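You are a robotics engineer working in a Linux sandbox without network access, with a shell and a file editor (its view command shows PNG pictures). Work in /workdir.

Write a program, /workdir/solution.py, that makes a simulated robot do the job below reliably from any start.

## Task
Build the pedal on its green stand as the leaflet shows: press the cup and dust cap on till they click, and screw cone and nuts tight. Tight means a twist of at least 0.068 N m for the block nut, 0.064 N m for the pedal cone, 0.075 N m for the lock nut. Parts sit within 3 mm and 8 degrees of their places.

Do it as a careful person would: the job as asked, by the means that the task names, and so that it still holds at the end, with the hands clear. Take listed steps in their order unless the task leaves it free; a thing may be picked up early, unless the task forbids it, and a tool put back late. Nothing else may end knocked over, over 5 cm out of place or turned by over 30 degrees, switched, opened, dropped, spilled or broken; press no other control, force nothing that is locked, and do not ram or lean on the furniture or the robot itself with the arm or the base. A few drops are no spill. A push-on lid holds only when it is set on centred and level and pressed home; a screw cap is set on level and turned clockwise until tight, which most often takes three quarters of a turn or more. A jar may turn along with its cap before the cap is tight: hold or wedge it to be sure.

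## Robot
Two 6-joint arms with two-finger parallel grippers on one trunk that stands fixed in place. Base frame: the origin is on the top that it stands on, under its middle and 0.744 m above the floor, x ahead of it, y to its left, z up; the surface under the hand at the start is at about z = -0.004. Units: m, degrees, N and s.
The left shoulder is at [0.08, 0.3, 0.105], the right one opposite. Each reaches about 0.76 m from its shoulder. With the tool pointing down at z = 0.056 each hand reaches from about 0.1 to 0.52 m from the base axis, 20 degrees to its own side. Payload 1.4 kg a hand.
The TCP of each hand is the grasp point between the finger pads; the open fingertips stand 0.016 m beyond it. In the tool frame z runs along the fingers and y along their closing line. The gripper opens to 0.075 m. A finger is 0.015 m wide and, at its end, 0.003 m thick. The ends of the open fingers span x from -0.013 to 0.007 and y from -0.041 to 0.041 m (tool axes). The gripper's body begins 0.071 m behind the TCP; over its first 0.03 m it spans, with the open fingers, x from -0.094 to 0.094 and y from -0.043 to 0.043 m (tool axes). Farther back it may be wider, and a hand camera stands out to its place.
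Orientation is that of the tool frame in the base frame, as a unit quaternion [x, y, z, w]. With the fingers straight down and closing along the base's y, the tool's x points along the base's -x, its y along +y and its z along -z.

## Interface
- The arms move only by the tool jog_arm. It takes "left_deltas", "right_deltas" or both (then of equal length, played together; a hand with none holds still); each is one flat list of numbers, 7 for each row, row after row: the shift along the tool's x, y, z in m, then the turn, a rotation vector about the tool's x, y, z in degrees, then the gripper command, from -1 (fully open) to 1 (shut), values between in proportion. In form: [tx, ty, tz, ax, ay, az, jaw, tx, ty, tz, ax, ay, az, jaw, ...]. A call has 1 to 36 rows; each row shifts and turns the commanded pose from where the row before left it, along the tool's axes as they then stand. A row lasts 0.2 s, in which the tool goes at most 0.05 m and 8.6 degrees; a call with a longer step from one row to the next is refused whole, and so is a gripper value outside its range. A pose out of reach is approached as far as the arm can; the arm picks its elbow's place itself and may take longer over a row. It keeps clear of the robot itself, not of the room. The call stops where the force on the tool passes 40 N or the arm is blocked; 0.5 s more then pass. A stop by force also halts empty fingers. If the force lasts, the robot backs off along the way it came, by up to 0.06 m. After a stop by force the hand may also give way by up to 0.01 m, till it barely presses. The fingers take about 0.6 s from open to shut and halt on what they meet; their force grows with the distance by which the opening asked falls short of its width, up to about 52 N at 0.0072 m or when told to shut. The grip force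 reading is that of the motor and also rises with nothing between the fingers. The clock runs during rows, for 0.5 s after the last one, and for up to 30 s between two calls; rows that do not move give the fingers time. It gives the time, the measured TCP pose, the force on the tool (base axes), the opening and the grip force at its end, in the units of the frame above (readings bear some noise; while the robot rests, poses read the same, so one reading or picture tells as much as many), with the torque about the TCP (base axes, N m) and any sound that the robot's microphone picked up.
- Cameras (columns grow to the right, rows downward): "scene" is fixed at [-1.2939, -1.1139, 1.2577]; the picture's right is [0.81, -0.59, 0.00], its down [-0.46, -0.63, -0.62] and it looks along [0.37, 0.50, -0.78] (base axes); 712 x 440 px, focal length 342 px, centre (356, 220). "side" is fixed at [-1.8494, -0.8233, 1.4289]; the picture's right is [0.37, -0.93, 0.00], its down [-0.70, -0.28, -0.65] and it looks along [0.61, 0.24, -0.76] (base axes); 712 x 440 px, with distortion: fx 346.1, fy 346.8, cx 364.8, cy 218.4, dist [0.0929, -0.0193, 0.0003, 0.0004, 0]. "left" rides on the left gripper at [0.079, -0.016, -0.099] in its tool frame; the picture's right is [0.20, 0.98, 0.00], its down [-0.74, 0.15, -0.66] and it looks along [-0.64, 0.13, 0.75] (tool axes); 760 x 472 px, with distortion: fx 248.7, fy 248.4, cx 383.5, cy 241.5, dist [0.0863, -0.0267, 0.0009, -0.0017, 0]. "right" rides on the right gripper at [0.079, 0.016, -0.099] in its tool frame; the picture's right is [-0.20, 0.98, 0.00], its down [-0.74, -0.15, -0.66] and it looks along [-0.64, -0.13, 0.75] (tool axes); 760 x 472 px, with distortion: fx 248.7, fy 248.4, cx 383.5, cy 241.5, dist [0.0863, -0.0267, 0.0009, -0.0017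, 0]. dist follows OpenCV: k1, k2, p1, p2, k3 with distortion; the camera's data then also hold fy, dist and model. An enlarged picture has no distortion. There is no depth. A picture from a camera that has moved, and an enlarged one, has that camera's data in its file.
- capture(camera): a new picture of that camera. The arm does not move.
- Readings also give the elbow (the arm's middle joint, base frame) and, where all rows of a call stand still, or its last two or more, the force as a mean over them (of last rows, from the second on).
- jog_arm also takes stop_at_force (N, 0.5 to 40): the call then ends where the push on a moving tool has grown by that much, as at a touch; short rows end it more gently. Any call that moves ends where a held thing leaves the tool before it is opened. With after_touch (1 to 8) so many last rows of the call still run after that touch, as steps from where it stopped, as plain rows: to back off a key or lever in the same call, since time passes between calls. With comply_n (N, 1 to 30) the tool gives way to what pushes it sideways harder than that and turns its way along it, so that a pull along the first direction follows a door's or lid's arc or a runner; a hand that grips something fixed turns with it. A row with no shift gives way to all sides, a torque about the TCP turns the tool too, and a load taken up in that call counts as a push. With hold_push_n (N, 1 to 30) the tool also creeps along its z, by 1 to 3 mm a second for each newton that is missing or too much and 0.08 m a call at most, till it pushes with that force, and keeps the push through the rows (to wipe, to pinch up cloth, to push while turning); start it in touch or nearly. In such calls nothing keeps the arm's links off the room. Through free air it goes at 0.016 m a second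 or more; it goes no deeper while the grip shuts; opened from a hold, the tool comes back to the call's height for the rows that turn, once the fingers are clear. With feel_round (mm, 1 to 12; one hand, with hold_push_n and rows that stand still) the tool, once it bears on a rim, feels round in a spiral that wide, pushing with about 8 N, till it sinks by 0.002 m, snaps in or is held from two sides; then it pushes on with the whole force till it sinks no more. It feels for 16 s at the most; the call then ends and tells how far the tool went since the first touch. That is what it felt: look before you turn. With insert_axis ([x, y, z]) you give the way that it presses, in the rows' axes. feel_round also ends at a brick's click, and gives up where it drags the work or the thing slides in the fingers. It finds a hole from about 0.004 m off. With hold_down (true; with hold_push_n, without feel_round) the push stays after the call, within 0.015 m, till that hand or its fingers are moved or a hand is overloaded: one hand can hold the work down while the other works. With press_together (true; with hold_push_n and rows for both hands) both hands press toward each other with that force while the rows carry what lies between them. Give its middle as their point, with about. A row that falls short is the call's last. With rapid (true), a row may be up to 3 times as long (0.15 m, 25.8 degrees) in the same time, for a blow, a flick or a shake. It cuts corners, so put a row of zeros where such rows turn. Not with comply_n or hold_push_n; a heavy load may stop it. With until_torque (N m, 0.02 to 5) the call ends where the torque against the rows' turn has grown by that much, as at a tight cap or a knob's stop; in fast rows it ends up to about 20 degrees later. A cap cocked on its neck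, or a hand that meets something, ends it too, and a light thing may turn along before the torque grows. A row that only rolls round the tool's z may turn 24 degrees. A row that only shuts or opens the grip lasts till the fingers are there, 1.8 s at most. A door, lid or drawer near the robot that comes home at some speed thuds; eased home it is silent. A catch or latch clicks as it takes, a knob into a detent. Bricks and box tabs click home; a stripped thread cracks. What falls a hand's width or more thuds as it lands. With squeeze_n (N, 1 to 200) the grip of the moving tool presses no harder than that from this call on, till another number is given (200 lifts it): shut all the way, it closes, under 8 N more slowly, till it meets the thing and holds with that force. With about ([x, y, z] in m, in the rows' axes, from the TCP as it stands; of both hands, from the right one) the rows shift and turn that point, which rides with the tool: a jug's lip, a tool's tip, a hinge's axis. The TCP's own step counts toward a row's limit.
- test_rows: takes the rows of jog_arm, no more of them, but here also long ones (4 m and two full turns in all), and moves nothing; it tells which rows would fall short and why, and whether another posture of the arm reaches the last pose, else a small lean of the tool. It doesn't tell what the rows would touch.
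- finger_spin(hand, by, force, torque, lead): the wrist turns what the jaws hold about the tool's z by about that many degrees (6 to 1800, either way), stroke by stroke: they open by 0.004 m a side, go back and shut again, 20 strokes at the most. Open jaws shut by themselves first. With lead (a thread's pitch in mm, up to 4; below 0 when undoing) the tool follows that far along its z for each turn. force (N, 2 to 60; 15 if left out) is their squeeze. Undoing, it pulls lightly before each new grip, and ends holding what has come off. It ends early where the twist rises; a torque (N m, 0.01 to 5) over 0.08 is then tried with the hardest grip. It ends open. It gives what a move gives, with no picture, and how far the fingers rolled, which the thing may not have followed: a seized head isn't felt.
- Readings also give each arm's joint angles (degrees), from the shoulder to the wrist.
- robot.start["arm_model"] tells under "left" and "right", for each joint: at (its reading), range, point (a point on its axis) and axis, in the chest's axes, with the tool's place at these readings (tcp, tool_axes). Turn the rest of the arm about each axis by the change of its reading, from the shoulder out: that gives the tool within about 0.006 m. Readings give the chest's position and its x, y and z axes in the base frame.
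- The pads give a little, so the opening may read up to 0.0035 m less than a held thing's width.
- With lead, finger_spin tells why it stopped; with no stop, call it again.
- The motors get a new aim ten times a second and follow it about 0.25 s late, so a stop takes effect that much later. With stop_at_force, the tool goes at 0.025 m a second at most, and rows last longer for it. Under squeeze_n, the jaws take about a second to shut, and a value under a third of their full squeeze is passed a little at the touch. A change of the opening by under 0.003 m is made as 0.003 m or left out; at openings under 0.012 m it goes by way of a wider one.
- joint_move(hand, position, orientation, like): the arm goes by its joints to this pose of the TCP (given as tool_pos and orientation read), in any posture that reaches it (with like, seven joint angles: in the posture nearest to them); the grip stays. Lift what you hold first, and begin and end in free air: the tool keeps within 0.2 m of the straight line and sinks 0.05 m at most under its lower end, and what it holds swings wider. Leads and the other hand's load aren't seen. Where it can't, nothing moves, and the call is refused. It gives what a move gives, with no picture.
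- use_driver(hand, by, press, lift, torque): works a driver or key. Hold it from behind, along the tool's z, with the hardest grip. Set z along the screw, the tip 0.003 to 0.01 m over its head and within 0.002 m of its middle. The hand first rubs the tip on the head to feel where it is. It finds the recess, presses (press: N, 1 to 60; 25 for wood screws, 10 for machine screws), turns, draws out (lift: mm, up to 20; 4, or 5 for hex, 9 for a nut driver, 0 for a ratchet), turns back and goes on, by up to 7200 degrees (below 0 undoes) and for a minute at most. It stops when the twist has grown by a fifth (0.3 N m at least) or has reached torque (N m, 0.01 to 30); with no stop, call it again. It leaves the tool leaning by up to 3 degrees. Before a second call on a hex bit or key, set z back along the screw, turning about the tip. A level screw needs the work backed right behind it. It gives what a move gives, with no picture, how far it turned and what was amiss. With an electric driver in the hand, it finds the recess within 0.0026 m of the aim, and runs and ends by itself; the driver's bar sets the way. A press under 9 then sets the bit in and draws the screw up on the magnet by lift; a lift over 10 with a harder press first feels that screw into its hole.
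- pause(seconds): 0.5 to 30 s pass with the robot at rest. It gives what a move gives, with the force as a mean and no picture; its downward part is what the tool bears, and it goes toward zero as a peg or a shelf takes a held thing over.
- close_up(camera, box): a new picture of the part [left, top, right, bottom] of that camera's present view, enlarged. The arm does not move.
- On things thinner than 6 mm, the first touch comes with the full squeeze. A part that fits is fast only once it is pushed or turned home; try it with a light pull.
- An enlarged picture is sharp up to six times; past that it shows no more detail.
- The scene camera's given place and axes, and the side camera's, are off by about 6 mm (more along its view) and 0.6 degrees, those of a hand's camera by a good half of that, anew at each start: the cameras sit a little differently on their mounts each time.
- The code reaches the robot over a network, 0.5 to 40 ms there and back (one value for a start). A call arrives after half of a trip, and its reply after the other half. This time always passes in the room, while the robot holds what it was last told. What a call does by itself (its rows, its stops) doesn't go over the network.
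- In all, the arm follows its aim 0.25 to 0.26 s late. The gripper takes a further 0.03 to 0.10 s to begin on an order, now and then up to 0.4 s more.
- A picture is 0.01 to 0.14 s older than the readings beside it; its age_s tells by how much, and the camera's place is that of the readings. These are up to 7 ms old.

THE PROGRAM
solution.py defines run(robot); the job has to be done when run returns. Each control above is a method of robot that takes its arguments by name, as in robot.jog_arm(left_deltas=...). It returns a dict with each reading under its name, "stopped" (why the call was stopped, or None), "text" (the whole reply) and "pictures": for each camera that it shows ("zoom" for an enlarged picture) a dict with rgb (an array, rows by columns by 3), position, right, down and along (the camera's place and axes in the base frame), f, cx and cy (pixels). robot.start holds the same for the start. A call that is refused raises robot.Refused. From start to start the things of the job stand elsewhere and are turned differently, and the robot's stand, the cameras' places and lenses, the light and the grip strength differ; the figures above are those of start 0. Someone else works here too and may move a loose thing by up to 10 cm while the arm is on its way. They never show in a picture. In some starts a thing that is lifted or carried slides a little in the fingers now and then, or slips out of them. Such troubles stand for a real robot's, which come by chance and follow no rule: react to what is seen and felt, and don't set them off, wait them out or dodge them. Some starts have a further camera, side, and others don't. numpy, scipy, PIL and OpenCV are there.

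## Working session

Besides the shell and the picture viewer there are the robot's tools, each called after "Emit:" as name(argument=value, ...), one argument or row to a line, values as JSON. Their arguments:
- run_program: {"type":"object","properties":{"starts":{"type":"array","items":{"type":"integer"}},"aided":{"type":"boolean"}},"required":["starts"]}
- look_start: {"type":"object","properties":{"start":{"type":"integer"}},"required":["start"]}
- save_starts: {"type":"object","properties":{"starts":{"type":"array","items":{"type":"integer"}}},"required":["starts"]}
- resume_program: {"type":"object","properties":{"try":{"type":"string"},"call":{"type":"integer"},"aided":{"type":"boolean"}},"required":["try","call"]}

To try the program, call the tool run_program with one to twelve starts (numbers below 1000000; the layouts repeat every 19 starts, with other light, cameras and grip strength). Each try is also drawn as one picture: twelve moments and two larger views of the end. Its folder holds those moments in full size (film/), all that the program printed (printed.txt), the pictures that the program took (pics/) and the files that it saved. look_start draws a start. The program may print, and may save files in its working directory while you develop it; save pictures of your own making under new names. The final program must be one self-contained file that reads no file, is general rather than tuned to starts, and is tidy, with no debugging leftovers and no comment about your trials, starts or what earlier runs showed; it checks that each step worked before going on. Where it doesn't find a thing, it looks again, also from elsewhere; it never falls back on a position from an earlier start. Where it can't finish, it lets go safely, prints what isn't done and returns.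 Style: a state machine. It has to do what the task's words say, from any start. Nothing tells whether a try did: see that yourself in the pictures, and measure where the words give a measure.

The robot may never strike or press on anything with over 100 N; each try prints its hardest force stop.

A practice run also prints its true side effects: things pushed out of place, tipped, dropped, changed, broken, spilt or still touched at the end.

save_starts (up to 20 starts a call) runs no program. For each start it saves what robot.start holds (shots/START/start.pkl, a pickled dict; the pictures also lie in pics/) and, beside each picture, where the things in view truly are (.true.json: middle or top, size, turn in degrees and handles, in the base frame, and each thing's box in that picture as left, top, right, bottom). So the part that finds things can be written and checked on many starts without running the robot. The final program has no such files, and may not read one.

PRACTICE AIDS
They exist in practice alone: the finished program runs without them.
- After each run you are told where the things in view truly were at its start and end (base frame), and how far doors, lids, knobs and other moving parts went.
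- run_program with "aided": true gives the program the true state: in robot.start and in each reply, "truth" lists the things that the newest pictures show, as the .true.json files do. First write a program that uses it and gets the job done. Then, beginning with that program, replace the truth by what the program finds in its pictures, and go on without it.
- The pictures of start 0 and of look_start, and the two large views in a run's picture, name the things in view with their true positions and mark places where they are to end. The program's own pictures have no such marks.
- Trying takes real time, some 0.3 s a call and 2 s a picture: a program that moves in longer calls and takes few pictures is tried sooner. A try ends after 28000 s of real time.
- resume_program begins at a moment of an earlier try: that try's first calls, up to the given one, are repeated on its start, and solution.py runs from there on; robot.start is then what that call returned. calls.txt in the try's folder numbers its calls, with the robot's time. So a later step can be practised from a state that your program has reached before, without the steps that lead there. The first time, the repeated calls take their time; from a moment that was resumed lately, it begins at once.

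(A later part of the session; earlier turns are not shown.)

```bash
cd /workdir; cat src/k_skill.py
```

```text
from j_plan import *


# ---------------------------------------------------------------- handling parts

AT_PART = np.diag([1, 1, 1, 0.02, 0.02, 0.02])
CLICKS = "click", "snap"


class Handler:
    """Picks parts up, regrips them and threads them on, guided by both hand cameras."""

    def __init__(self, cell, gauge):
        self.cell, self.gauge = cell, gauge

    def shows(self, arm, part):
        """Whether a part shows about where it is thought to be; a loose one may also lie nearer or farther."""
        spins = [HERE] if part.holder else part.kind.spins(10 * DEG)
        if self.gauge.inspect(arm, part, spins):
            return True
        part.doubt = part.doubt + (slip(part, 2) if part.holder else resting_doubt(part.kind, part.frame, 7 * MM))
        self.gauge.loosen(arm, 2)
        nearer = 0.15 * part.kind.height * unit(apply(inverse(part.place), arm.camera().eye) - part.shape.middle)
        shares = (0,) if part.holder or part.step else (0, -1, 1)
        return self.gauge.inspect(arm, part, [shifted(spin, share * nearer) for share in shares for spin in spins])

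    def keep_track(self, part, descent):
        """Makes sure, once a part is in view, that it is so near to its planned place that the descent holds good."""
        camera = descent.arm.camera()
        if camera.inside(camera.project(apply(part.place, part.shape.corners))).mean() < 0.4:
            return
        if not self.shows(descent.arm, part):
            if not (part.holder or part.step):
                part.lose()
            raise Setback(f"the {part.kind.name} is not where it was")
        moved = difference(descent.hand_at(part), descent.hand)
        if not part.holder and norm(moved / np.repeat([15 * MM, 18 * DEG], 3)) > 1:
            raise Setback(f"the {part.kind.name} has moved")

    def take(self, part, descent):
        """Comes up to a part in stages, with a look after each, and closes the fingers on it."""
        arm, way = descent.arm, descent.way
        arm.set_opening(descent.opening if part.holder else arm.WIDEST)
        self.cell.enter(descent)
        self.gauge.loosen(arm, 3 if part.holder else 0)
        clear = (apply(descent.place, part.shape.corners) @ way).max() - (apply(descent.hand, TIP_CORNERS) @ way).min()
        for gap, tolerance in ((clear + 8 * MM, 2 * MM), (2 * MM, 1.5 * MM)):
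            self.keep_track(part, descent)
            arm.set_opening(descent.opening)
            goal = descent.hand_at(part)
            goal = shifted(goal, min(gap, (arm.hand - goal)[:3, 3] @ way) * way)
            arm.glide(goal)
            arm.settle(goal, apply(goal, PAD), AT_PART, tolerance)
        for attempt in range(4):
            self.gauge.inspect(arm, part)
            goal = descent.hand_at(part)
            miss = arm.miss(goal, apply(goal, PAD), AT_PART)
            if attempt == 3 or miss < 0.8 * MM:
                break
            arm.settle(goal, apply(goal, PAD), AT_PART, 0.6 * MM)
        if miss > 5 * MM:
            raise Setback(f"the fingers do not get to the {part.kind.name}")
        part.frame = skewed(part, part.frame, descent.skew)
        self.grasp(arm, part, descent.grip)

    def grasp(self, arm, part, grip):
        frame = inverse(arm.hand) @ part.place
        arm.set_opening(0, squeeze_n=part.kind.squeeze)
        trace("  grasp", arm.side, difference(frame, grip.frame) / np.repeat([MM, DEG], 3), "width", arm.width, grip.width, arm.reply[arm.side + "_grip_force"])  # DEV
        if not arm.holds(grip.width):
            raise Setback(f"the fingers missed the {part.kind.name}")
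        frame = shifted(frame, -EY * apply(frame, apply(inverse(grip.frame), PAD))[1])
        part.pass_to(arm, upright_grip(part.kind, Grip(frame, grip.band)).frame)
        part.band, part.doubt = grip.band, slip(part, 1.0)

    def check_hold(self, arm):
        """Makes sure that the fingers still hold their part, and looks how it sits in them."""
        part = arm.part
        if not arm.holds(part.band.width * MM):
            raise Setback(f"the {part.kind.name} has left the fingers")
        part.doubt = part.doubt + slip(part, 1.0)
        seen = self.gauge.inspect(arm, part)  # DEV
        trace("  hold", seen, arm.width, part.frame[:3, 3] / MM, part.frame[:3, 2].round(3)); return  # DEV
        self.gauge.inspect(arm, part)

    def pick(self, part, descent):
        arm = descent.arm
        self.cell.make_room(descent)
        self.take(part, descent)
        arm.glide(shifted(arm.hand, 14 * MM * EZ), 4 * MM, free=False)
        arm.back_out()
        self.check_hold(arm)

    def hand_over(self, part, angles, descent):
        giver, taker = part.holder, descent.arm
        self.cell.park(taker, [angles])
        self.cell.travel(giver, angles)
        self.check_hold(giver)
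        self.take(part, descent)
        retreat = parting_way(giver.hand, taker.hand)
        giver.way_out = retreat, giver.hand[:3, 3] + 30 * MM * retreat
        giver.let_go(giver.width + 14 * MM)
        giver.back_out()
        taker.back_out()
        self.check_hold(taker)

    def set_down(self, part, descent):
        arm, planned = descent.arm, part.frame
        self.cell.make_room(descent)
        self.cell.enter(descent)
        self.check_hold(arm)
        hand = descent.hand @ planned @ inverse(part.frame)
        arm.glide(shifted(hand, 8 * MM * EZ))
        arm.glide(shifted(hand, -2.5 * MM * EZ), 2 * MM, free=False)
        part.pass_to(None, descent.place)
        part.doubt = resting_doubt(part.kind, part.frame, 5 * MM)
        arm.let_go(arm.width + 8 * MM)
        arm.set_opening(descent.opening)
        arm.back_out()

    # threading on

    def post_watcher(self, arm, places, shunned):
        """Brings the other arm to see a part at the first of its places from aside, but from no shunned spot."""
        watcher, middle = arm.twin, places[0][:3, 3]
        hands = [place @ inverse(arm.part.frame) for place in places]
        sight = unit((hands[0] @ arm.mount)[:2, 3] - middle[:2])
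        stations = [angles for angles in map(arm.reach, hands) if angles is not None]
        worker = [body for angles in stations for body in arm.bodies(angles)[:7]]

        def cost(offsets, postures):
            distance, away = np.linalg.norm(offsets, axis=1), np.linalg.norm(postures - watcher.angles, axis=1)
            return (5 * distance + 2.5 * (np.abs(unit(offsets[:, :2]) @ sight) - 0.35) ** 2
                    + 2 * (offsets[:, 2] / distance - 0.35) ** 2 + 0.05 * away
                    + sum(unit(offsets) @ unit(spot - middle) > np.cos(16 * DEG) for spot in shunned))

        def full_cost(angles):
            camera = watcher.camera(watcher.real.forward(angles), self.cell.things()[2:] + worker[:7])
            points = visible_edges([(arm.part.shape, places[0])], camera.eye)[0]
            shown = camera.sees(points[points[:, 2] < middle[2] + 30 * MM]).mean()
            return cost(camera.eye[None] - middle, angles[None])[0] - 1.6 * min(shown, 0.55)

        watcher.set_opening(watcher.WIDEST)
        points = middle + np.array([(0, 0, -16), (14, 0, 0), (-14, 0, 0), (0, 14, 0), (0, -14, 0), (0, 0, 20)]) * MM
        postures = self.cell.viewpoints(watcher, points, cost, self.cell.furniture + worker[2:7], also=worker)
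        postures = (angles for angles in postures if watcher.allowed_beside(angles, stations))
        self.cell.go_to_any(watcher, sorted(itertools.islice(postures, 40), key=full_cost)[self.cell.setbacks:])

    def measure(self, arm, sliding=0.25):
        arm.part.doubt = arm.part.doubt + slip(arm.part, sliding)
        return self.gauge.measure(arm.part, self.cell.arms)

    def hand_for(self, descent, place):
        """The hand's pose that has the held part at place, turned no more from the planned one than is needed."""
        part, planned = descent.arm.part, descent.hand[:3, :3]
        hand = place @ inverse(part.frame)
        if part.kind.swivels:
            axes = rotation(0.5 * rotation_vector(hand[:3, :3] @ planned.T) * (1, 1, 0)) @ planned
            return pose(place[:3, 3] - axes @ part.frame[:3, 3], axes)
        if part.kind.keyed:
            return hand
        return turned(hand, EZ * wrap(heading(planned[:, 1]) - heading(hand[:3, 1])), place[:3, 3])

    def line_up(self, descent, place, weights, tolerance):
        """Brings the held part to a place in free air until the cameras see it there."""
        arm = descent.arm
        for attempt in range(8):
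            goal = self.hand_for(descent, place)
            if norm(arm.part.place[:3, 3] - place[:3, 3]) > 4 * MM:
                arm.glide(goal, 5 * MM)
            arm.settle(goal, place[:3, 3], weights, 0.8 * tolerance)
            self.measure(arm)
            if arm.miss(self.hand_for(descent, place), place[:3, 3], weights) < tolerance * (1 + 0.15 * attempt):
                break

    def thread_on(self, descent, mouth, gaps):
        """Gets the held part past a mouth. The elbow alone makes the last move, so that it runs true."""
        arm, part = descent.arm, descent.arm.part
        hand, jacobian = arm.real.jacobian(arm.angles)
        way = lever(part.place[:3, 3] - hand[:3, 3]) @ jacobian[:, 2]
        lean = 0.006 if part.kind.swivels else 0.015
        weights = np.diag([1, 1, 0.3, lean, lean, 0.03 if part.kind is PLATE else 0.006])
        weights[:2, 2] = -way[:2] / way[2]
        for gap in gaps:
            self.line_up(descent, nudged(mouth, way * gap / way[2]), weights, max(0.18 * gap, 0.45 * MM))
        arm.drive([arm.angles + np.eye(6)[2] * (mouth[2, 3] - 4 * MM - part.place[2, 3]) / way[2]], free=False)
        for attempt in range(5):
            trace("  entering")  # DEV
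            seen, off = self.measure(arm, 0.6), part.place[:3, 3] - mouth[:3, 3]
            if seen and off[2] < -2 * MM and norm(off[:2]) < (4 * MM if part.kind in (BARREL, CAP) else 2.5 * MM):
                return True
            if attempt < 4:
                place = shifted(mouth, -4 * MM * EZ - 0.4 * MM * attempt * unit(off * (1, 1, 0)))
                arm.nudge(self.hand_for(descent, place), place[:3, 3], AT_PART, free=False)
        arm.glide(shifted(arm.hand, (mouth[2, 3] + 4 * MM - part.place[2, 3]) * EZ), 4 * MM, free=False)
        self.measure(arm, 1.0)
        return False

    def lower(self, descent, place):
        """Slides the held part down in stages, each of which presses only lightly on whatever stops it."""
        arm, part = descent.arm, descent.arm.part
        for stage in itertools.count():
            goal = shifted(place, max(0.0, part.place[2, 3] - place[2, 3] - min(8 + 6 * stage, 20) * MM) * EZ)
            arm.glide(self.hand_for(descent, goal), 4 * MM, free=False)
            if goal[2, 3] == place[2, 3] or part.place[2, 3] > goal[2, 3] + 4 * MM:
                return

    def put_on(self, part, step, descent):
        """Threads the held part on, slides it down as far as it goes and lets go of it."""
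        arm, planned = descent.arm, part.frame
        self.cell.make_room(descent)
        self.cell.enter(descent)
        self.check_hold(arm)
        if norm(difference(part.frame, planned) / np.repeat([2.5 * MM, 9 * DEG], 3)) > 1 + part.kind.height / (40 * MM):
            raise Setback(f"the {part.kind.name} has slid in the fingers")
        entrance, shunned = step.frame((step.mouths[-1] + 3) * MM, descent.yaw), []
        while len(shunned) < 3:
            self.post_watcher(arm, [entrance, descent.place, part.place], shunned)
            if any(arm.twin in self.measure(arm) for _ in range(2)):
                break
            trace("  REPOST")  # DEV
            shunned.append(arm.twin.camera().eye)
        for height in np.array(step.mouths) * MM:
            mouth, gaps = step.frame(height, descent.yaw), np.array([8, 2.5]) * MM
            if height < step.mouths[0] * MM:
                self.lower(descent, shifted(mouth, 3 * MM * EZ))
                gaps = [1.5 * MM]
            if not any(self.thread_on(descent, mouth, stages) for stages in (gaps, gaps[-1:], gaps[-1:])):
                raise Setback(f"the {part.kind.name} does not go on")
            trace("  entered True")  # DEV
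        for attempt in range(6):
            self.lower(descent, shifted(descent.place, min(attempt, 2) * 0.8 * MM * level(2.4 * attempt) - 1 * MM * EZ))
            self.measure(arm, 0.6)
            if part.place[2, 3] < descent.place[2, 3] + 2.5 * MM:
                break
        off = part.place[:3, 3] - descent.place[:3, 3]
        if off[2] > max(4 * MM, (step.mouths[-1] * MM - descent.place[2, 3]) / 2) or norm(off[:2]) > 9 * MM:
            raise Setback(f"the {part.kind.name} does not slide down")
        self.gauge.teach(arm)
        part.build_in(step, part.place[2, 3], heading(part.place[:3, 0]))
        arm.let_go(arm.width + 8 * MM)
        arm.back_out()

    # checking

    def find_on_pedal(self, part, heights, arms):
        """Looks for a part at each of the heights on its rod or spindle in turn, and tells whether it shows."""
        yaw = heading(part.frame[:3, 0])
        for height in heights:
            part.frame = part.step.frame(height, yaw)
            part.doubt = spread(np.array([0.6, 0.6, 0.7 if part.kind is CAGE else 2]) * MM, np.array([2, 2, 5]) * DEG)
            if self.gauge.measure(part, arms, part.kind.spins(10 * DEG) if part.kind is not PLATE else [HERE]) \
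                    and part.frame[2, 3] > (part.step.seat - 3) * MM:
                return True
        part.frame = part.step.frame(heights[0], yaw)
        return False

    def look_down(self, part):
        """Brings a camera to where it looks steeply down on a part, from a side chosen by chance. Gives its arm."""
        def cost(offsets, _):
            too_steep = unit(offsets)[:, 2] > np.cos(16 * DEG)  # to tell the part's height
            return np.linalg.norm(offsets - best, axis=1) + 0.1 * too_steep

        points = part.frame[:3, 3] + np.array([(15, 0, 0), (-15, 0, 0), (0, 15, 0), (0, -15, 0), (0, 0, 25)]) * MM
        best = 0.15 * EZ + 0.07 * level(self.cell.random.uniform(0, 2 * np.pi))
        for arm in sorted(self.cell.arms, key=lambda arm: norm(arm.foot)):
            self.cell.park(arm.twin)
            arm.set_opening(arm.WIDEST)
            if self.cell.go_to_any(arm, self.cell.viewpoints(arm, points, cost, self.cell.furniture)):
                return arm
        raise Setback(f"no camera gets a view of the {part.kind.name}")

    def locate_built(self, part):
        """Measures a part that has been let go of on the pedal, and tells whether it is there."""
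        rest, released = part.step.rest * MM, part.frame[2, 3]
        heights = np.arange(rest, released + 2 * MM, 3 * MM) if released > rest else [released]
        trace("  released")  # DEV
        if part.kind is not CAGE and self.find_on_pedal(part, heights, self.cell.arms):
            return True
        return any(self.find_on_pedal(part, tried, [self.look_down(part)])
                   for tried in (heights[:1], heights[:1], heights, heights))

    def sits_well(self, part):
        askew = part.kind.keyed and abs(wrap(heading(part.frame[:3, 0]), np.pi / 2)) > 5.5 * DEG
        return part.frame[2, 3] < (part.step.rest + 2.5) * MM and not askew
```

```bash
cd /workdir; dev/lg 044_start261 | sed -n '1657,1790p' | cut -c1-200
```

```text
[1915 2941s 5649w 463c p455] == NEXT_STEP lock nut
[1915 2941s 5649w 463c p455] == DECIDE dust cap
[1915 2941s 5649w 463c p455] == PICK dust cap
 part 455 r 0.44/205 [2.9 -2.3 -4.1]
 part 456 r 0.37/200 [0.4 -3.1 3.]
 part 457 r 0.36/184 [-1.1 -3.7 2.7]
 part 458 r 0.36/185 [-0.2 -3.9 2.6]
 part 459 r 0.38/185 [0. -3.3 2.4]
 part 460 r 0.39/184 [-1.5 -2.3 0.9]
 grasp r [1.2 -0.0 -0.4 -1.8 -0.5 1.9] width 0.0247 0.026000000000000002 20.7
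 part 461 r 0.46/150 [-0.7 -1.1 0.4]
 hold True 0.0247 [-9.9 -0.1 19.4] [0.8 0.0 -0.5]
[1952 2988s 5693w 470c p462] == PUT_ON dust cap
 part 462 r 0.67/149 [0.4 0.3 -0.5]
 hold True 0.0247 [-10.0 0.0 20.] [0.8 0.0 -0.6]
 part 464 r 0.53/151 [0.3 -0.4 2.8]
 pedal 463 l 0.56/577 [0.9 -0.4 0.6]
 part 463 l 0.43/166 [-5.4 2.8 -4.7]
 slid? 463 l 0.34/177 [0.6 0.7 -2.6]
 pedal 464 r 0.54/271 [-1.7 -1.2 0.6]
 at [0.4 -1.9 184.8] lean [-0.1 -0.3] yaw 90.2 
 crept [-0.0 -0.3 0.7]
 part 467 r 0.58/149 [0. -0.4 0.1]
 pedal 465 l 0.59/520 [0.3 -0. -0.1]
 part 465 l 0.32/175 [-4.7 0.3 2.4]
 slid? 465 l 0.58/164 [5.6 -2.9 -0.7]
 pedal 467 r 0.59/144 [1.3 1.3 0.4]
 at [-6.9 -1.0 173.2] lean [2.7 -0.4] yaw 90.1 
 crept [0.2 -0.6 0.0]
 part 470 r 0.53/151 [0.2 -0.6 2.7]
 pedal 468 l 0.59/500 [0.3 -0.1 -0.1]
 part 468 l 0.31/177 [-2.8 1.2 -0.4]
 slid? 468 l 0.44/177 [0.1 0.6 -1.3]
 pedal 470 r 0.55/216 [-0.7 0.5 -1.8]
 at [-4.0 -0.4 173.2] lean [1.6 -0.9] yaw 90.4 
 part 472 r 0.57/151 [0.2 -0.7 2.2]
 pedal 471 l 0.61/477 [0.2 -0.1 -0.1]
 part 471 l 0.29/176 [-3.2 0.8 -1.3]
 slid? 471 l 0.43/177 [-0.6 0.9 -2.]
 pedal 472 r 0.64/212 [-0. 0.4 -2.3]
 at [-1.5 0.4 168.7] lean [0.5 -0.3] yaw 90.4 
 part 474 r 0.56/151 [0.2 -0.6 1.9]
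 pedal 473 l 0.60/477 [0.2 -0.1 -0.1]
 part 473 l 0.29/177 [-1.9 0.9 -2.7]
 slid? 473 l 0.42/177 [-0.9 1. -3.2]
 pedal 474 r 0.63/200 [-0.3 0.5 -2.5]
 at [-2.0 0.1 170.1] lean [-0.6 -0.3] yaw 91.3 
 part 476 r 0.58/151 [0.2 -0.6 1.7]
 pedal 475 l 0.60/498 [0.1 -0.1 -0.1]
 part 475 l 0.31/169 [-3.2 1.4 -3.7]
 slid? 475 l 0.45/178 [-1.5 1.5 -4.4]
 pedal 476 r 0.64/231 [0.6 0.1 -1.9]
 at [-2.1 1.1 170.7] lean [1.6 -1.1] yaw 89.9 
 part 478 r 0.57/151 [0.2 -0.5 1.5]
 pedal 477 l 0.58/503 [0.1 -0. -0.1]
 part 477 l 0.25/177 [-1.9 1.3 -2.4]
 slid? 477 l 0.46/178 [-0.8 1.7 -5.4]
 pedal 478 r 0.62/262 [-0.3 0.1 -2.]
 at [-2.0 1.1 171.8] lean [1.5 -1.6] yaw 90.2 
 part 480 r 0.57/151 [0.2 -0.4 1.2]
 pedal 479 l 0.58/508 [0.1 -0. -0.1]
 part 479 l 0.33/165 [-2.9 1.9 -5.7]
 slid? 479 l 0.44/179 [-1. 1.8 -6.5]
 pedal 480 r 0.62/274 [0.1 -0. -1.2]
 at [-1.9 1.1 172.5] lean [0.5 -1.7] yaw 90.8 
 part 482 r 0.57/150 [0.2 -0.5 1.4]
 pedal 481 l 0.58/510 [0. -0. -0.]
 part 481 l 0.32/162 [-3.1 1.9 -6.3]
 slid? 481 l 0.45/170 [-0.7 1.7 -7.2]
 pedal 482 r 0.63/260 [-0.1 0.5 -0.6]
 at [-2.0 0.5 172.8] lean [0.0 -3.3] yaw 91.7 
 short [78.5 26.0 81.1 71.2 137.1 -102.3] [78.7 25.5 80.1 71.4 140.8 -101.7]
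[2030 3065s 5929w 485c p483] SETBACK PUT_ON Setback('the r arm has fallen short')
[2030 3065s 5929w 485c p483] == RECOVER dust cap
[2034 3070s 5947w 485c p483] == DECIDE dust cap
[2034 3070s 5947w 485c p483] == PUT_ON dust cap
 part 483 r 0.66/149 [-0.1 0.1 -1.9]
 hold True 0.0247 [-8.8 0.2 18.4] [0.7 0.0 -0.6]
 part 485 r 0.65/149 [-0.1 0.4 -1.5]
 pedal 484 l 0.56/500 [0.9 0.2 0.5]
 part 484 l 0.40/132 [4.8 2.7 -8.3]
 slid? 484 l 0.47/133 [0.8 1.1 -6.9]
 pedal 485 r 0.46/251 [0.7 0.6 0.9]
 at [-1.5 -2.5 178.0] lean [0.7 1.6] yaw 89.9 
 part 487 r 0.63/150 [0. -0.1 0.2]
 pedal 486 l 0.55/485 [-0.8 -0.2 0.5]
 part 486 l 0.33/141 [1. -0.5 0.1]
 slid? 486 l 0.43/156 [0.2 0.5 0.]
 pedal 487 r 0.62/161 [0.8 0.2 -2.5]
 at [-6.3 -0.1 172.9] lean [1.7 -0.4] yaw 90.1 
 part 489 r 0.65/150 [0. 0.1 -0.2]
 pedal 488 l 0.55/473 [-0.5 -0.1 0.3]
 part 488 l 0.35/145 [1.5 -0.2 -0.3]
 slid? 488 l 0.44/155 [0.5 0.5 -0.1]
 pedal 489 r 0.60/214 [-0. 0.3 -2.8]
 at [-1.0 -0.1 168.2] lean [-0.1 -0.4] yaw 90.0 
 part 491 r 0.68/149 [0. 0. -0.1]
 pedal 490 l 0.55/474 [-0.5 -0.1 0.3]
 part 490 l 0.35/133 [1.5 -0.6 -1.9]
 slid? 490 l 0.44/148 [-0.2 -0.4 -1.4]
 pedal 491 r 0.54/210 [0.8 1.2 -0.4]
 at [-2.7 -0.9 167.1] lean [0.5 -0.0] yaw 89.9 
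 part 493 r 0.65/149 [0. 0.1 -0.2]
 pedal 492 l 0.56/474 [-0.4 -0.1 0.3]
 part 492 l 0.36/140 [1.9 0.5 -1.5]
 slid? 492 l 0.47/157 [0.5 1. -1.1]
 pedal 493 r 0.57/259 [-0.4 0. -2.]
 at [-0.7 0.3 167.6] lean [0.0 -0.8] yaw 89.7 
 part 495 r 0.69/150 [-0. 0.2 -0.4]
 pedal 494 l 0.56/473 [-0.3 -0.1 0.2]
 part 494 l 0.39/140 [0.8 0.2 -1.9]
 slid? 494 l 0.47/158 [0. 1.1 -1.8]
 pedal 495 r 0.57/241 [0.3 -0.2 -1.8]
 at [-2.1 0.2 166.2] lean [0.3 -1.0] yaw 89.8 
 part 497 r 0.66/150 [-0.1 0.3 -0.8]
 pedal 496 l 0.56/512 [-1. -0.2 0.7]
 part 496 l 0.33/157 [1.5 0.8 -0.5]
 slid? 496 l 0.46/158 [0.8 1.6 -0.4]
 pedal 497 r 0.61/237 [-1. -0.2 -2.6]
 at [-0.2 0.3 167.7] lean [0.5 -1.1] yaw 89.5 
 part 499 r 0.67/150 [-0.1 0.2 -0.6]
 pedal 498 l 0.55/513 [-0.8 -0.2 0.6]
 part 498 l 0.37/144 [0.3 -0.1 -1.1]
 slid? 498 l 0.49/158 [-0.9 0.7 -0.9]
 pedal 499 r 0.61/224 [0.6 0.3 -2.4]
 at [-1.7 0.0 166.3] lean [-0.1 -1.0] yaw 90.0 
 part 501 r 0.67/150 [-0.1 0.2 -0.7]
 pedal 500 l 0.55/513 [-0.9 -0.2 0.7]
 part 500 l 0.33/154 [0.8 0.4 -0.1]
 slid? 500 l 0.46/157 [0.3 1.4 -0.2]
 pedal 501 r 0.61/236 [-0.5 -0.1 -2.1]
 at [-0.8 0.4 167.7] lean [0.7 -1.3] yaw 89.4 
 part 503 r 0.68/150 [-0.1 0.2 -0.6]
 pedal 502 l 0.55/512 [-0.9 -0.2 0.7]
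```

```bash
cd /workdir; dev/lg 044_start261 | sed -n '2925,2978p;2992,3018p;3046,3057p' | cut -c1-200; cat dev/ov.py | head -40
```

```text
 pedal 866 r 0.11/394 [-0.3 0.1 -0.]
 at [-0.7 1.7 152.1] lean [0.9 1.1] yaw 112.3 
 part 868 r 0.55/151 [0.1 -0.2 1.]
 pedal 867 l 0.47/402 [-4.8 0.6 0.7]
 part 867 l 0.64/126 [2.8 1.8 6.1]
 pedal 868 r 0.08/373 [-0. 0.1 -0.5]
 at [1.2 1.6 152.3] lean [-0.3 0.8] yaw 113.0 
 entering
 part 870 r 0.58/129 [-0. -0.2 0.6]
 pedal 869 l 0.51/404 [-3.3 0.4 0.4]
 part 869 l 0.46/139 [2. -1.7 3.6]
 slid? 869 l 0.55/139 [-0. -1.6 3.8]
 pedal 870 r 0.10/224 [-1.8 0.9 -1.8]
 at [9.0 1.2 145.3] lean [-1.4 0.3] yaw 112.9 
 entering
 part 872 r 0.57/151 [0.2 -0. 0.3]
 pedal 871 l 0.54/332 [-5.5 0.6 0.8]
 part 871 l 0.40/148 [2.4 0.9 -0.5]
 slid? 871 l 0.45/148 [-0.2 1. -0.3]
 pedal 872 r 0.07/294 [-2.6 0.7 -0.7]
 at [1.3 1.3 141.2] lean [0.3 1.6] yaw 114.0 
 entered True
 part 874 r 0.58/151 [-0.1 0.1 -0.3]
 pedal 873 l 0.53/339 [-4.2 0.5 0.6]
 part 873 l 0.40/148 [2.6 1. -1.1]
 slid? 873 l 0.44/147 [1.1 1.1 -1.1]
 pedal 874 r 0.13/365 [1.7 -0.9 0.7]
 at [0.4 1.7 141.4] lean [-0.3 0.6] yaw 112.6 
 !! 3135 jog_arm {'heard': 'thud'}
[3136 4068s 8360w 715c p875] == CHECK dust cap
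 released
 pedal 875 l 0.57/342 [-3.7 0.4 0.5]
 part 875 l 0.38/189 [-0.1 0.6 -0.]
 pedal 876 r 0.13/210 [-1.3 1.5 -0.6]
 part 876 r 0.25/176 [5.4 -4.4 0.4]
 at [-0. 0.2 141.3] lean [1.5 1.0] yaw 112.6 
[3138 4068s 8362w 716c p877] == FIX dust cap
 pressing l lean 11.999999999999986 45.0
 pedal 877 l 0.66/257 [-0.6 0.7 -0.3]
 part 877 l 0.21/203 [-1.3 -1.9 3.6]
 at [0. 0. 141.3] lean [0. 0.] yaw 112.6 
 pedal 878 l 0.66/264 [-0.6 0.3 -0.3]
 part 878 l 0.21/194 [0.1 0.1 -0.2]
 at [0. 0. 141.3] lean [0. 0.] yaw 112.6 
 pedal 879 l 0.68/270 [-0.7 0.9 0.2]
 part 879 l 0.27/176 [-0.5 -1.2 1.8]
 at [0. 0. 141.3] lean [0. 0.] yaw 112.6 
 pedal 880 l 0.62/263 [0.7 -0.9 -0.2]
 part 880 l 0.28/182 [-0.3 -0.9 1.3]
 at [0. 0. 141.3] lean [0. 0.] yaw 112.6 
 pedal 881 l 0.67/274 [0.1 -0.1 0.1]
 part 881 l 0.29/175 [-0.4 -1.5 2.3]
 at [0. 0. 141.3] lean [0. 0.] yaw 112.6 
 push 4 [0.3 -0.2 -0.4] [-1.0, -0.5, 2.8] 0.0 None
 pedal 882 l 0.69/270 [-0.7 0.3 -0.2]
 part 882 l 0.26/177 [-0. 0. 1.7]
 at [0. 0. 141.3] lean [0. 0.] yaw 112.6 
 pedal 883 l 0.71/262 [0.3 0.3 -0.]
 part 883 l 0.36/111 [0.9 0.9 -20.7]
 at [0. 0. 141.3] lean [0. 0.] yaw 112.6 
[3187 4130s 8465w 722c p884] SETBACK FIX Setback('the dust cap does not show on the pedal')
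[3187 4130s 8465w 722c p884] == RECOVER dust cap
 sight 884 l 0.6 [0.6 -1.6 0.2 0.2 -0.4 -0.8]
 stand moved 0.6587562579701814 [-1.9 2.6 0. 0. 0. 0.8]
 sight 885 l 0.7 [-0.5 0.2 -0.7 0. -0.6 -0.2]
 stand moved 0.6957197183284267 [-0.0 0.1 0. 0. 0. 0.2]
[3198 4147s 8478w 726c p886] == DECIDE dust cap
[3198 4147s 8478w 726c p886] == CHECK dust cap
 released
 pedal 886 l 0.72/302 [-0.5 -0.1 0.1]
 part 886 l 0.28/195 [-0.7 -2.2 -2.]
 at [0. 0. 141.3] lean [0. 0.] yaw 112.6 
 crept [0.0 0.4 -0.5]
 crept [0.0 0.4 -0.5]
 crept [0.0 0.4 -0.5]
 pedal 889 l 0.67/386 [-0.2 -1.5 -1.]
 part 889 l 0.39/187 [0.6 -1.3 0.3]
 at [0.2 -1.2 139.7] lean [-0.3 1.2] yaw 112.7 
[3208 4158s 8488w 727c p890] == FIX dust cap
 pressing l lean 11.999999999999986 45.0
 pedal 890 l 0.63/306 [0.9 -2.2 -0.6]
 push 52 [-1.0 -0.1 -2.8] [-0.9, 0.7, 6.1] 0.0 stopped in row 3 (left hand): the force on the tool passed its limit at 47 N (the readings are from after the stop); the commanded pose is now the measur
 pedal 895 l 0.72/216 [0.1 -0. -0.2]
 part 895 l 0.10/118 [0.6 0.7 -5.]
 at [0. 0. 139.7] lean [0. 0.] yaw 112.7 
 pedal 896 l 0.81/210 [0.5 0.6 0.4]
 part 896 l 0.39/120 [0.6 0.8 -18.8]
 at [0.0 -0.0 122.2] lean [0.0 -0.0] yaw 112.8 
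 sight 897 l 0.6 [-0.4 0.5 -0.7 0.3 -0.5 -0.1]
 stand moved 0.6579206687566245 [-0.1 -0.5 0. 0. 0. 0.1]
[3266 4226s 8596w 734c p898] == NEXT_STEP dust cap
[3266 4226s 8596w 734c p898] == FINISH 
[3276 4241s 8604w 734c p898] END
"""overlay: ov.py run n n [run n ..] [-raw] [-cCOLS] [-sSCALE]"""
from common import *
KINDS={s.kind.name:s.kind for s in STEPS}
def overlay(e,raw=False,hands=True):
    v=view(e); im=v.rgb.copy()
    if '-g' in sys.argv: im=(255*(im/255.)**.5).astype(np.uint8)
    if raw: return im
    im=draw(v,[(STAND,HERE)],im,(0,255,255))
    for name,F,held in e['parts']:
        if F is not None: im=draw(v,[(KINDS[name].shape,F)],im,(255,0,0) if held else (255,0,255))
    if hands:
        v.blockers=[]
        for hand,w,mount,pts in e['arms']:
            im=draw(v,[(s,hand@pose(EY*k*w/2)) for k,s in FINGERS.items()],im,(255,255,0))
    return im
if __name__=='__main__':
    a=sys.argv[1:]; raw='-raw' in a; cols=2; sc=1; ims=[]
    for x in a:
        if x.startswith('-c'): cols=int(x[2:])
        if x.startswith('-s'): sc=float(x[2:])
    for x in a:
        if x[0]=='-': continue
        if not x.isdigit(): run=x; V={e['n']:e for e in views(x)}; continue
        n=int(x); n=min(k for k in V if k>=n)
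        im=np.ascontiguousarray(overlay(V[n],raw)[::-1,::-1]); im=cv2.resize(im,(int(760*sc),int(472*sc)),interpolation=cv2.INTER_AREA); cv2.putText(im,'%s %d %s'%(run.split('start')[-1],n,V[n]['side'][0]),(4,16),0,.55,(255,60,60),2); ims.append(im)
    while len(ims)%cols: ims.append(0*ims[0])
    cv2.imwrite('/workdir/pics/m.png',np.vstack([np.hstack(ims[i:i+cols]) for i in range(0,len(ims),cols)])[:,:,::-1])
```

```bash
cd /workdir/dev; PYTHONPATH=.:$PYTHONPATH python3 ov.py 044_start261 462 471 472 500 530 560 873 874 875 -c3 -s0.7 -g; cd ..; dev/lg 044_start261 | sed -n '1790,2020p' | grep "at \[\|entering\|crept\|SETB\|stand moved\|REPOST" | cut -c1-70 | head -90
```

```text
 at [-1.6 -0.5 167.3] lean [0.6 -0.5] yaw 89.4 
 entering
 at [-1.4 -0.7 167.9] lean [0.6 -2.2] yaw 89.5 
 entering
 at [-1.2 -0.3 167.4] lean [0.6 -2.1] yaw 89.1 
 entering
 at [-1.2 -0.2 168.1] lean [0.0 -2.2] yaw 89.1 
 entering
 at [-1.0 -0.1 168.4] lean [1.0 -2.3] yaw 88.1 
 entering
 at [-1.2 0.4 166.1] lean [0.2 -2.1] yaw 89.4 
 at [1.0 -0.0 168.3] lean [-0.3 -2.2] yaw 90.6 
 at [-1.0 0.9 168.3] lean [-0.0 -3.1] yaw 90.6 
 at [-2.3 -0.4 169.0] lean [0.8 -2.4] yaw 90.4 
 at [-1.9 -0.3 169.0] lean [1.1 -3.0] yaw 90.1 
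 at [-1.8 -0.2 169.3] lean [-0.2 -2.1] yaw 91.2 
 at [-1.8 0.3 169.3] lean [0.4 -1.3] yaw 91.0 
 at [-1.8 0.3 169.6] lean [0.5 -1.4] yaw 91.1 
 at [-1.8 0.5 169.7] lean [0.7 -3.3] yaw 91.2 
 at [-1.8 0.8 169.7] lean [0.5 -1.2] yaw 91.1 
 entering
 at [-1.7 0.6 169.8] lean [0.4 -3.6] yaw 91.1 
 entering
 at [-1.4 1.0 169.3] lean [1.1 -3.5] yaw 90.0 
 entering
 at [-1.3 1.0 169.3] lean [1.3 -3.5] yaw 89.2 
 entering
 at [-1.3 1.0 169.5] lean [1.2 -3.6] yaw 88.8 
 entering
 at [-1.2 1. 169.7] lean [1.3 -3.7] yaw 88.3 
 at [-1.1 0.8 170.0] lean [1.6 -4.3] yaw 87.5 
 at [-1.4 0.9 169.9] lean [0.2 -4.3] yaw 87.8 
 at [-1.4 0.9 169.8] lean [0.7 -4.2] yaw 86.9 
 at [-1.4 0.9 169.8] lean [1.0 -4.2] yaw 86.2 
 at [-1.4 0.9 169.8] lean [1.0 -4.2] yaw 85.8 
 at [-1.4 0.9 169.8] lean [1. -4.3] yaw 85.4 
 at [-1.4 0.9 169.9] lean [0.9 -4.4] yaw 85.0 
 at [-1.4 0.9 169.9] lean [0.9 -4.4] yaw 84.7 
 at [-1.4 0.9 169.9] lean [1. -4.4] yaw 84.4 
 entering
 at [-1.5 0.9 169.5] lean [0.5 -6.7] yaw 83.9 
 entering
 at [-1.3 1.4 169.3] lean [1.4 -2.6] yaw 84.1 
 entering
 at [-1.2 1.5 169.4] lean [1.5 -2.1] yaw 84.8 
 entering
 at [-1.2 1.6 169.6] lean [1.4 -2.2] yaw 85.4 
 entering
 at [-1.1 1.6 169.7] lean [1.4 -2.2] yaw 86.3 
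 at [-1. 1.4 170.3] lean [1.7 -2.8] yaw 87.8 
[2285 3291s 6681w 539c p572] SETBACK PUT_ON Setback('the dust cap does
 stand moved 0.6836739935968235 [-0.9 0.2 0. 0. 0. -0.2]
```

View /workdir/pics/m.png

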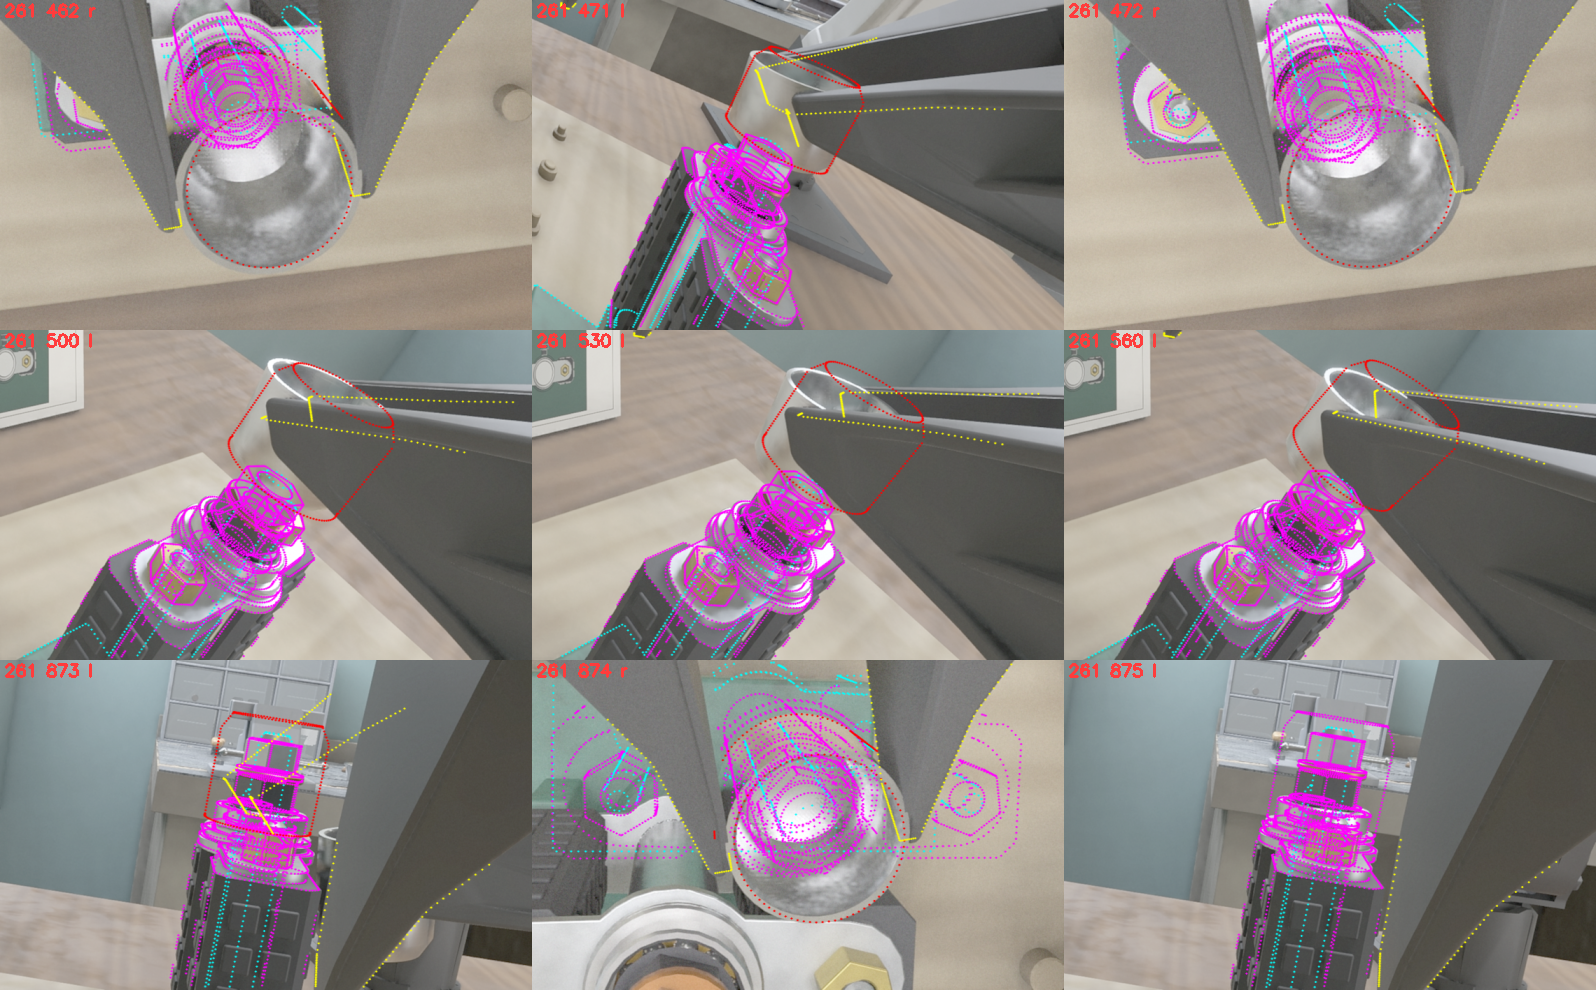

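```bash
cd /workdir; cat src/m_search.py; grep -n "CAP" src/c_kit.py
```

```text
from l_fix import *


# ---------------------------------------------------------------- looking for parts

def silhouette(view, shape, frame):
    mask = np.zeros(view.size[::-1], np.uint8)
    cv2.fillConvexPoly(mask, cv2.convexHull(np.round(view.project(apply(frame, shape.corners))).astype(np.int32)), 1)
    return mask


@dataclass
class Verdict:
    """What a thing may be, and how it then lies."""
    sureness: float
    kind: Kind
    frame: np.ndarray


def likeliest(verdicts):
    """The verdicts that come close to the surest one, which is put first."""
    verdicts = sorted(verdicts, key=lambda verdict: -verdict.sureness)
    return [verdict for verdict in verdicts if verdict.sureness > verdicts[0].sureness - 0.22]


class Finder:
    """Looks for parts: on their pegs, and wherever something shows that is not the wood of board and table."""
    AREA = np.array([0.48, 0.32])
    SPOTS = np.array(list(itertools.product(np.arange(-0.44, 0.45, 0.04), np.arange(-0.28, 0.29, 0.04), [0.01])))
    RANGE = 0.34
    GROUND = (BOARD, TABLE, PEG)

    def __init__(self, cell):
        self.cell = cell
        self.woods = {arm: {} for arm in cell.arms}

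    def missing(self, kind=None):
        return [part for part in self.cell.parts if part.frame is None and kind in (None, part.kind)]

    def taken(self, verdict):
        """Whether a part that is already known lies in the place of this one."""
        middle = apply(verdict.frame, verdict.kind.shape.middle[None])
        return any(part.shape.box_gap(apply(inverse(part.place), middle))[0] < 2 * MM
                   for part in self.cell.parts if part.frame is not None)

    def refit(self, view, kind, frames):
        reach = 10 * MM * view.focal[0] / norm(frames[0][:3, 3] - view.eye)
        return best_fit(view, [(kind.shape, HERE)], frames, reach, lambda frame: resting_doubt(kind, frame, 4 * MM))

    def accept(self, rivals):
        """Takes note of a thing, after more looks at it from low down if the verdicts on it are close."""
        for _ in range(3):
            skew = 0.12 * level(self.cell.random.uniform(0, 2 * np.pi)) - 0.06 * EZ
            arm = len(rivals) > 1 and self.visit(rivals[0].frame[:3, 3] * (1, 1, 0), skew)
            if arm:
                view = self.cell.look(arm, apply(rivals[0].frame, rivals[0].kind.shape.corners), self.GROUND, border=20)
                for rival in rivals:
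                    rival.sureness += self.refit(view, rival.kind, [rival.frame]).merit
                rivals = likeliest(rivals)
                trace("  again", view.n, [(r.kind.name, r.frame[2, 2].round(1).item(), round(r.sureness, 2)) for r in rivals])  # DEV
        for part in self.missing(rivals[0].kind)[:1]:
            part.frame, part.doubt = rivals[0].frame, resting_doubt(part.kind, rivals[0].frame, 4 * MM)
            trace("  FOUND", part.kind.name, apply(part.frame, part.shape.middle) / MM, part.frame[:3, 2].round(2))  # DEV

    def patches(self, arm, view, oddness):
        """The patches of a picture that are unlike the wood, each with whether most of it shows."""
        grid = np.stack(np.meshgrid(*(np.arange(1.5, size, 4) for size in view.size)), axis=-1)
        ground = on_level(view, grid.reshape(-1, 2), 1 * MM)
        free = (np.abs(ground[:, :2]) < self.AREA).all(axis=1) & ~hidden(ground, view.eye, view.blockers, 3.5 * MM)
        tone, inward = cv2.GaussianBlur(view.tone, (0, 0), 0.8), self.cell.inward(ground)
        for name, zone in (("board", inward > 10 * MM), ("table", inward < -20 * MM)):
            samples = view.sample(tone, grid).reshape(-1, 3)[zone & free]
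            if len(samples) > 600:
                mean, covariance = np.median(samples, axis=0), np.diag([0.12, 0.04, 0.02]) ** 2
                for _ in range(3):
                    misfit = (np.linalg.solve(covariance, (samples - mean).T).T * (samples - mean)).sum(axis=1)
                    usual = samples[misfit <= max(10, np.percentile(misfit, 20))]
                    mean, covariance = usual.mean(axis=0), np.cov(usual.T) + np.diag([0.08, 0.02, 0.01]) ** 2
                self.woods[arm][name] = mean, np.linalg.cholesky(np.linalg.inv(covariance))
        mask = free = cv2.resize(free.reshape(grid.shape[:2]).astype(np.uint8), view.size,
                                 interpolation=cv2.INTER_NEAREST)
        for mean, whitening in self.woods[arm].values():
            mask = mask & (np.linalg.norm((tone - mean) @ whitening, axis=2) > oddness)
        for operation, size in ((cv2.MORPH_CLOSE, 7), (cv2.MORPH_OPEN, 7)):
            mask = cv2.morphologyEx(mask, operation, cv2.getStructuringElement(cv2.MORPH_ELLIPSE, (size, size)))
        count, labels = cv2.connectedComponents(mask)
        inner = cv2.erode(free, np.ones((5, 5), np.uint8), borderValue=0)
        return [(labels == k, inner[labels == k].mean() > 0.72) for k in range(1, count)]

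    def laid(self, view, pixel, kind, tilt):
        """The frames of a part that shows at the pixel and lies at that tilt on the board or on the table."""
        attitudes, frames = kind.attitudes(tilt, 12 * DEG), []
        for floor, least, most in ((0, -10 * MM, np.inf), (TABLE_LEVEL, -np.inf, 0)):
            spot = on_level(view, pixel, floor + apply(attitudes[0], kind.shape.middle)[2])[0]
            if least < self.cell.inward(spot) < most or floor and not frames:
                frames += [shifted(attitude, (*spot[:2], floor)) for attitude in attitudes]
        return frames

    def fit_resting(self, view, spot, kind, tilt):
        """The best fit of a part at that tilt that covers the spot in the picture."""
        bodies, pixel, scale = [(kind.shape, HERE)], view.project(spot)[0], view.focal[0] / norm(spot - view.eye)
        if kind in (BARREL, BLOCK):  # of a long thing, only one end may stand out
            places = [place for frame in self.laid(view, pixel, kind, tilt)
                      for place in view.slide(placed(bodies, frame), kind.shape.radius * scale, 4)]
            pixel = pixel + max(places, key=lambda place: place[0], default=(0, 0))[1]
        return best_fit(view, bodies, self.laid(view, pixel, kind, tilt), 10 * MM * scale,
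                        lambda frame: resting_doubt(kind, frame, 10 * MM))

    def oddity(self, arm, kind, frame, tones):
        """How much speaks against a thing with these tones being a part of that kind which lies at frame."""
        dark = np.percentile(tones[:, 0], 75) < max(mean[0] for mean, _ in self.woods[arm].values()) - 0.45
        warmth, greenness = np.median(tones[:, 1:], axis=0)
        pegs = [self.cell.peg(step) for step in STEPS if step.kind is kind and step.pegged]
        astray = pegs and all(norm(peg[:3, 3] - frame[:3, 3]) > 15 * MM + kind.height for peg in pegs) \
            and all(part.last_seen is None for part in self.missing(kind))
        return (0.3 * (kind is not CONE and dark != (kind is BLOCK)) + 0.6 * (greenness > max(0.12, warmth / 2))
                + 0.3 * bool(astray) + 0.1 * (not self.missing(kind)) + 0.06 * (abs(frame[2, 2]) < 0.9))

    def identify(self, arm, wide, patch, view, spot):
        """The likeliest verdicts on a patch of the wide picture, by the enlarged view of it."""
        verdicts, size = [], np.sqrt(patch.sum() / np.pi) * apply(inverse(wide.frame), spot)[2] / wide.focal[0]
        for kind in dict.fromkeys(part.kind for part in self.cell.parts if not part.step):
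            for tilt in kind.rests if size < 2 * kind.shape.radius else ():
                fit = self.fit_resting(view, spot, kind, tilt)
                cover, core = silhouette(wide, kind.shape, fit.frame), silhouette(view, kind.shape, fit.frame)
                tones = view.tone[cv2.erode(core, np.ones((7, 7), np.uint8)) > 0]
                if fit.merit > 0.33 and cover.any() and len(tones):
                    explained = cv2.dilate(cover, np.ones((7, 7), np.uint8))[patch].mean()
                    filled = 0.6 if kind is BARREL else patch[cover > 0].mean()
                    sure = fit.merit + 0.6 * explained + 0.3 * filled - self.oddity(arm, kind, fit.frame, tones)
                    verdicts.append(Verdict(sure, kind, fit.frame))
                    self.told.append((sure, "%s%d %.2f (m%.2f e%.2f f%.2f o%.2f)" % (kind.name, tilt, sure, fit.merit, explained, filled, self.oddity(arm, kind, fit.frame, tones))))  # DEV
        return likeliest(verdicts)

    def on_pegs(self, arm, wide):
        """The likeliest verdicts on each missing part that shows on its peg."""
        for step in STEPS:
            kind, frame = step.kind, self.cell.peg(step)
            corners = apply(frame, kind.shape.corners)
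            if self.missing(kind) and step.pegged and norm(frame[:3, 3] - wide.eye) < self.RANGE \
                    and wide.sees(corners + MM * EZ, 10).mean() > 0.85:
                view = self.cell.look(arm, corners, self.GROUND, border=16)
                fits = [self.refit(view, kind, [frame @ way_up @ spin for spin in kind.spins(10 * DEG)])
                        for way_up in (HERE, turned_over(kind))[:2 - kind.reversible]]
                rivals = likeliest(Verdict(fit.merit, kind, fit.frame) for fit in fits)
                trace("  peg", view.n, kind.name, [round(fit.merit, 2) for fit in fits], (fits[0].frame[:3, 3] - frame[:3, 3]) / MM)  # DEV
                if rivals[0].sureness > 0.42:
                    wide.blockers.append((kind.shape, rivals[0].frame))
                    yield rivals

    def scan(self, arm, oddness, certainty):
        """Examines all that is near the camera. Tells which spots it has seen, and where else something may be."""
        wide = self.cell.look(arm, without=self.GROUND)
        leads, things = [], list(self.on_pegs(arm, wide))
        for patch, whole in self.patches(arm, wide, oddness):
            ground = on_level(wide, np.argwhere(patch)[:, ::-1], 8 * MM)
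            spot, known = ground.mean(axis=0), [(rivals[0].kind.shape, rivals[0].frame) for rivals in things]
            if norm(np.ptp(ground, axis=0)) > 0.22 or hidden(spot[None], wide.eye, known, 3 * MM).any():
                continue
            if not whole or norm(spot - wide.eye) > self.RANGE + 0.04:
                leads += [spot] * bool(whole)
                continue
            view = self.cell.look(arm, ground, self.GROUND, border=45)
            self.told = []  # DEV
            rivals = self.identify(arm, wide, patch, view, spot)
            trace("  patch", view.n, (spot / MM).round(), [t for _, t in sorted(self.told)[:-3:-1]])  # DEV
            if rivals and rivals[0].sureness > certainty:
                things.append(rivals)
        seen = np.linalg.norm(self.SPOTS - wide.eye, axis=1) < self.RANGE
        for offset in np.array([(28, 0, 0), (-28, 0, 0), (0, 28, 0), (0, -28, 0), (0, 0, 50)]) * MM:
            seen &= arm.camera().sees(self.SPOTS + offset)
        for rivals in things:
            if any(self.missing(verdict.kind) for verdict in rivals) and not self.taken(rivals[0]):
                self.accept(rivals)
        return seen & wide.sees(self.SPOTS), leads

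    def visit(self, spot, skew):
        """Brings a camera above the spot, and toward skew from it. Gives the arm, or None if none can see the spot."""
        for arm in sorted(self.cell.arms, key=lambda arm: abs(norm(arm.foot - spot) - 0.3)):
            def cost(offsets, postures):
                away = np.linalg.norm(postures - arm.angles, axis=1)
                return 9 * np.linalg.norm(offsets - skew - 0.21 * EZ, axis=1) + 0.2 * away

            goals = self.cell.viewpoints(arm, spot + np.array([(-20, -20, 0), (20, 20, 0), (0, 0, 30)]) * MM, cost,
                                         [(STAND, HERE), *self.cell.furniture])
            goals = [goal for goal in itertools.islice(goals, 3)
                     if norm(arm.camera(arm.real.forward(goal)).eye - spot) < self.RANGE]
            if goals:
                self.cell.park(arm.twin)
                arm.set_opening(arm.WIDEST)
                if self.cell.go_to_any(arm, goals):
                    return arm
        return None

    def search(self, hints):
        """Scans the table, from the hints outward and more keenly each round, until no part is missing."""
        for oddness, certainty in ((4.3, 1.3), (3.6, 1.25), (3.0, 1.19)):
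            unseen, leads = np.ones(len(self.SPOTS), bool), list(hints)
            if oddness < 4 and (self.missing(CUP) or self.missing(CAP)):  # the one may have been taken for the other
                for part in self.cell.parts:
                    if part.kind in (CUP, CAP) and part.frame is not None and not part.step:
                        part.lose()
            while self.missing() and unseen.any():
                remoteness = np.linalg.norm(self.SPOTS[:, None, :2] - np.array(leads)[:, :2], axis=2).min(axis=1)
                remoteness += 0.2 * np.linalg.norm(self.SPOTS * (1, 2, 0), axis=1)
                index = np.argmin(np.where(unseen, remoteness, np.inf))
                arm = self.visit(self.SPOTS[index], 0.07 * level(self.cell.random.uniform(0, 2 * np.pi)))
                unseen &= np.linalg.norm(self.SPOTS - self.SPOTS[index], axis=1) > 0.045
                trace("  visit", self.SPOTS[index], arm and arm.side, unseen.sum())  # DEV
                if arm:
                    seen, found = self.scan(arm, oddness, certainty)
                    unseen, leads = unseen & ~seen, leads + found
195:CAP = Kind("dust cap", Shape(0.8).lathe([(13, 0), (13, 22), (10.65, 26)], smooth=(1,)).ring(11.9, 0),
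216:        return self.kind not in (BLOCK, CUP, CAP)
237:         Step(CAP, 0, (165, 146), 142.4, 140.2, (230, -40, 0), "press", Band(0, ALL_ROUND, 27, None))]
```

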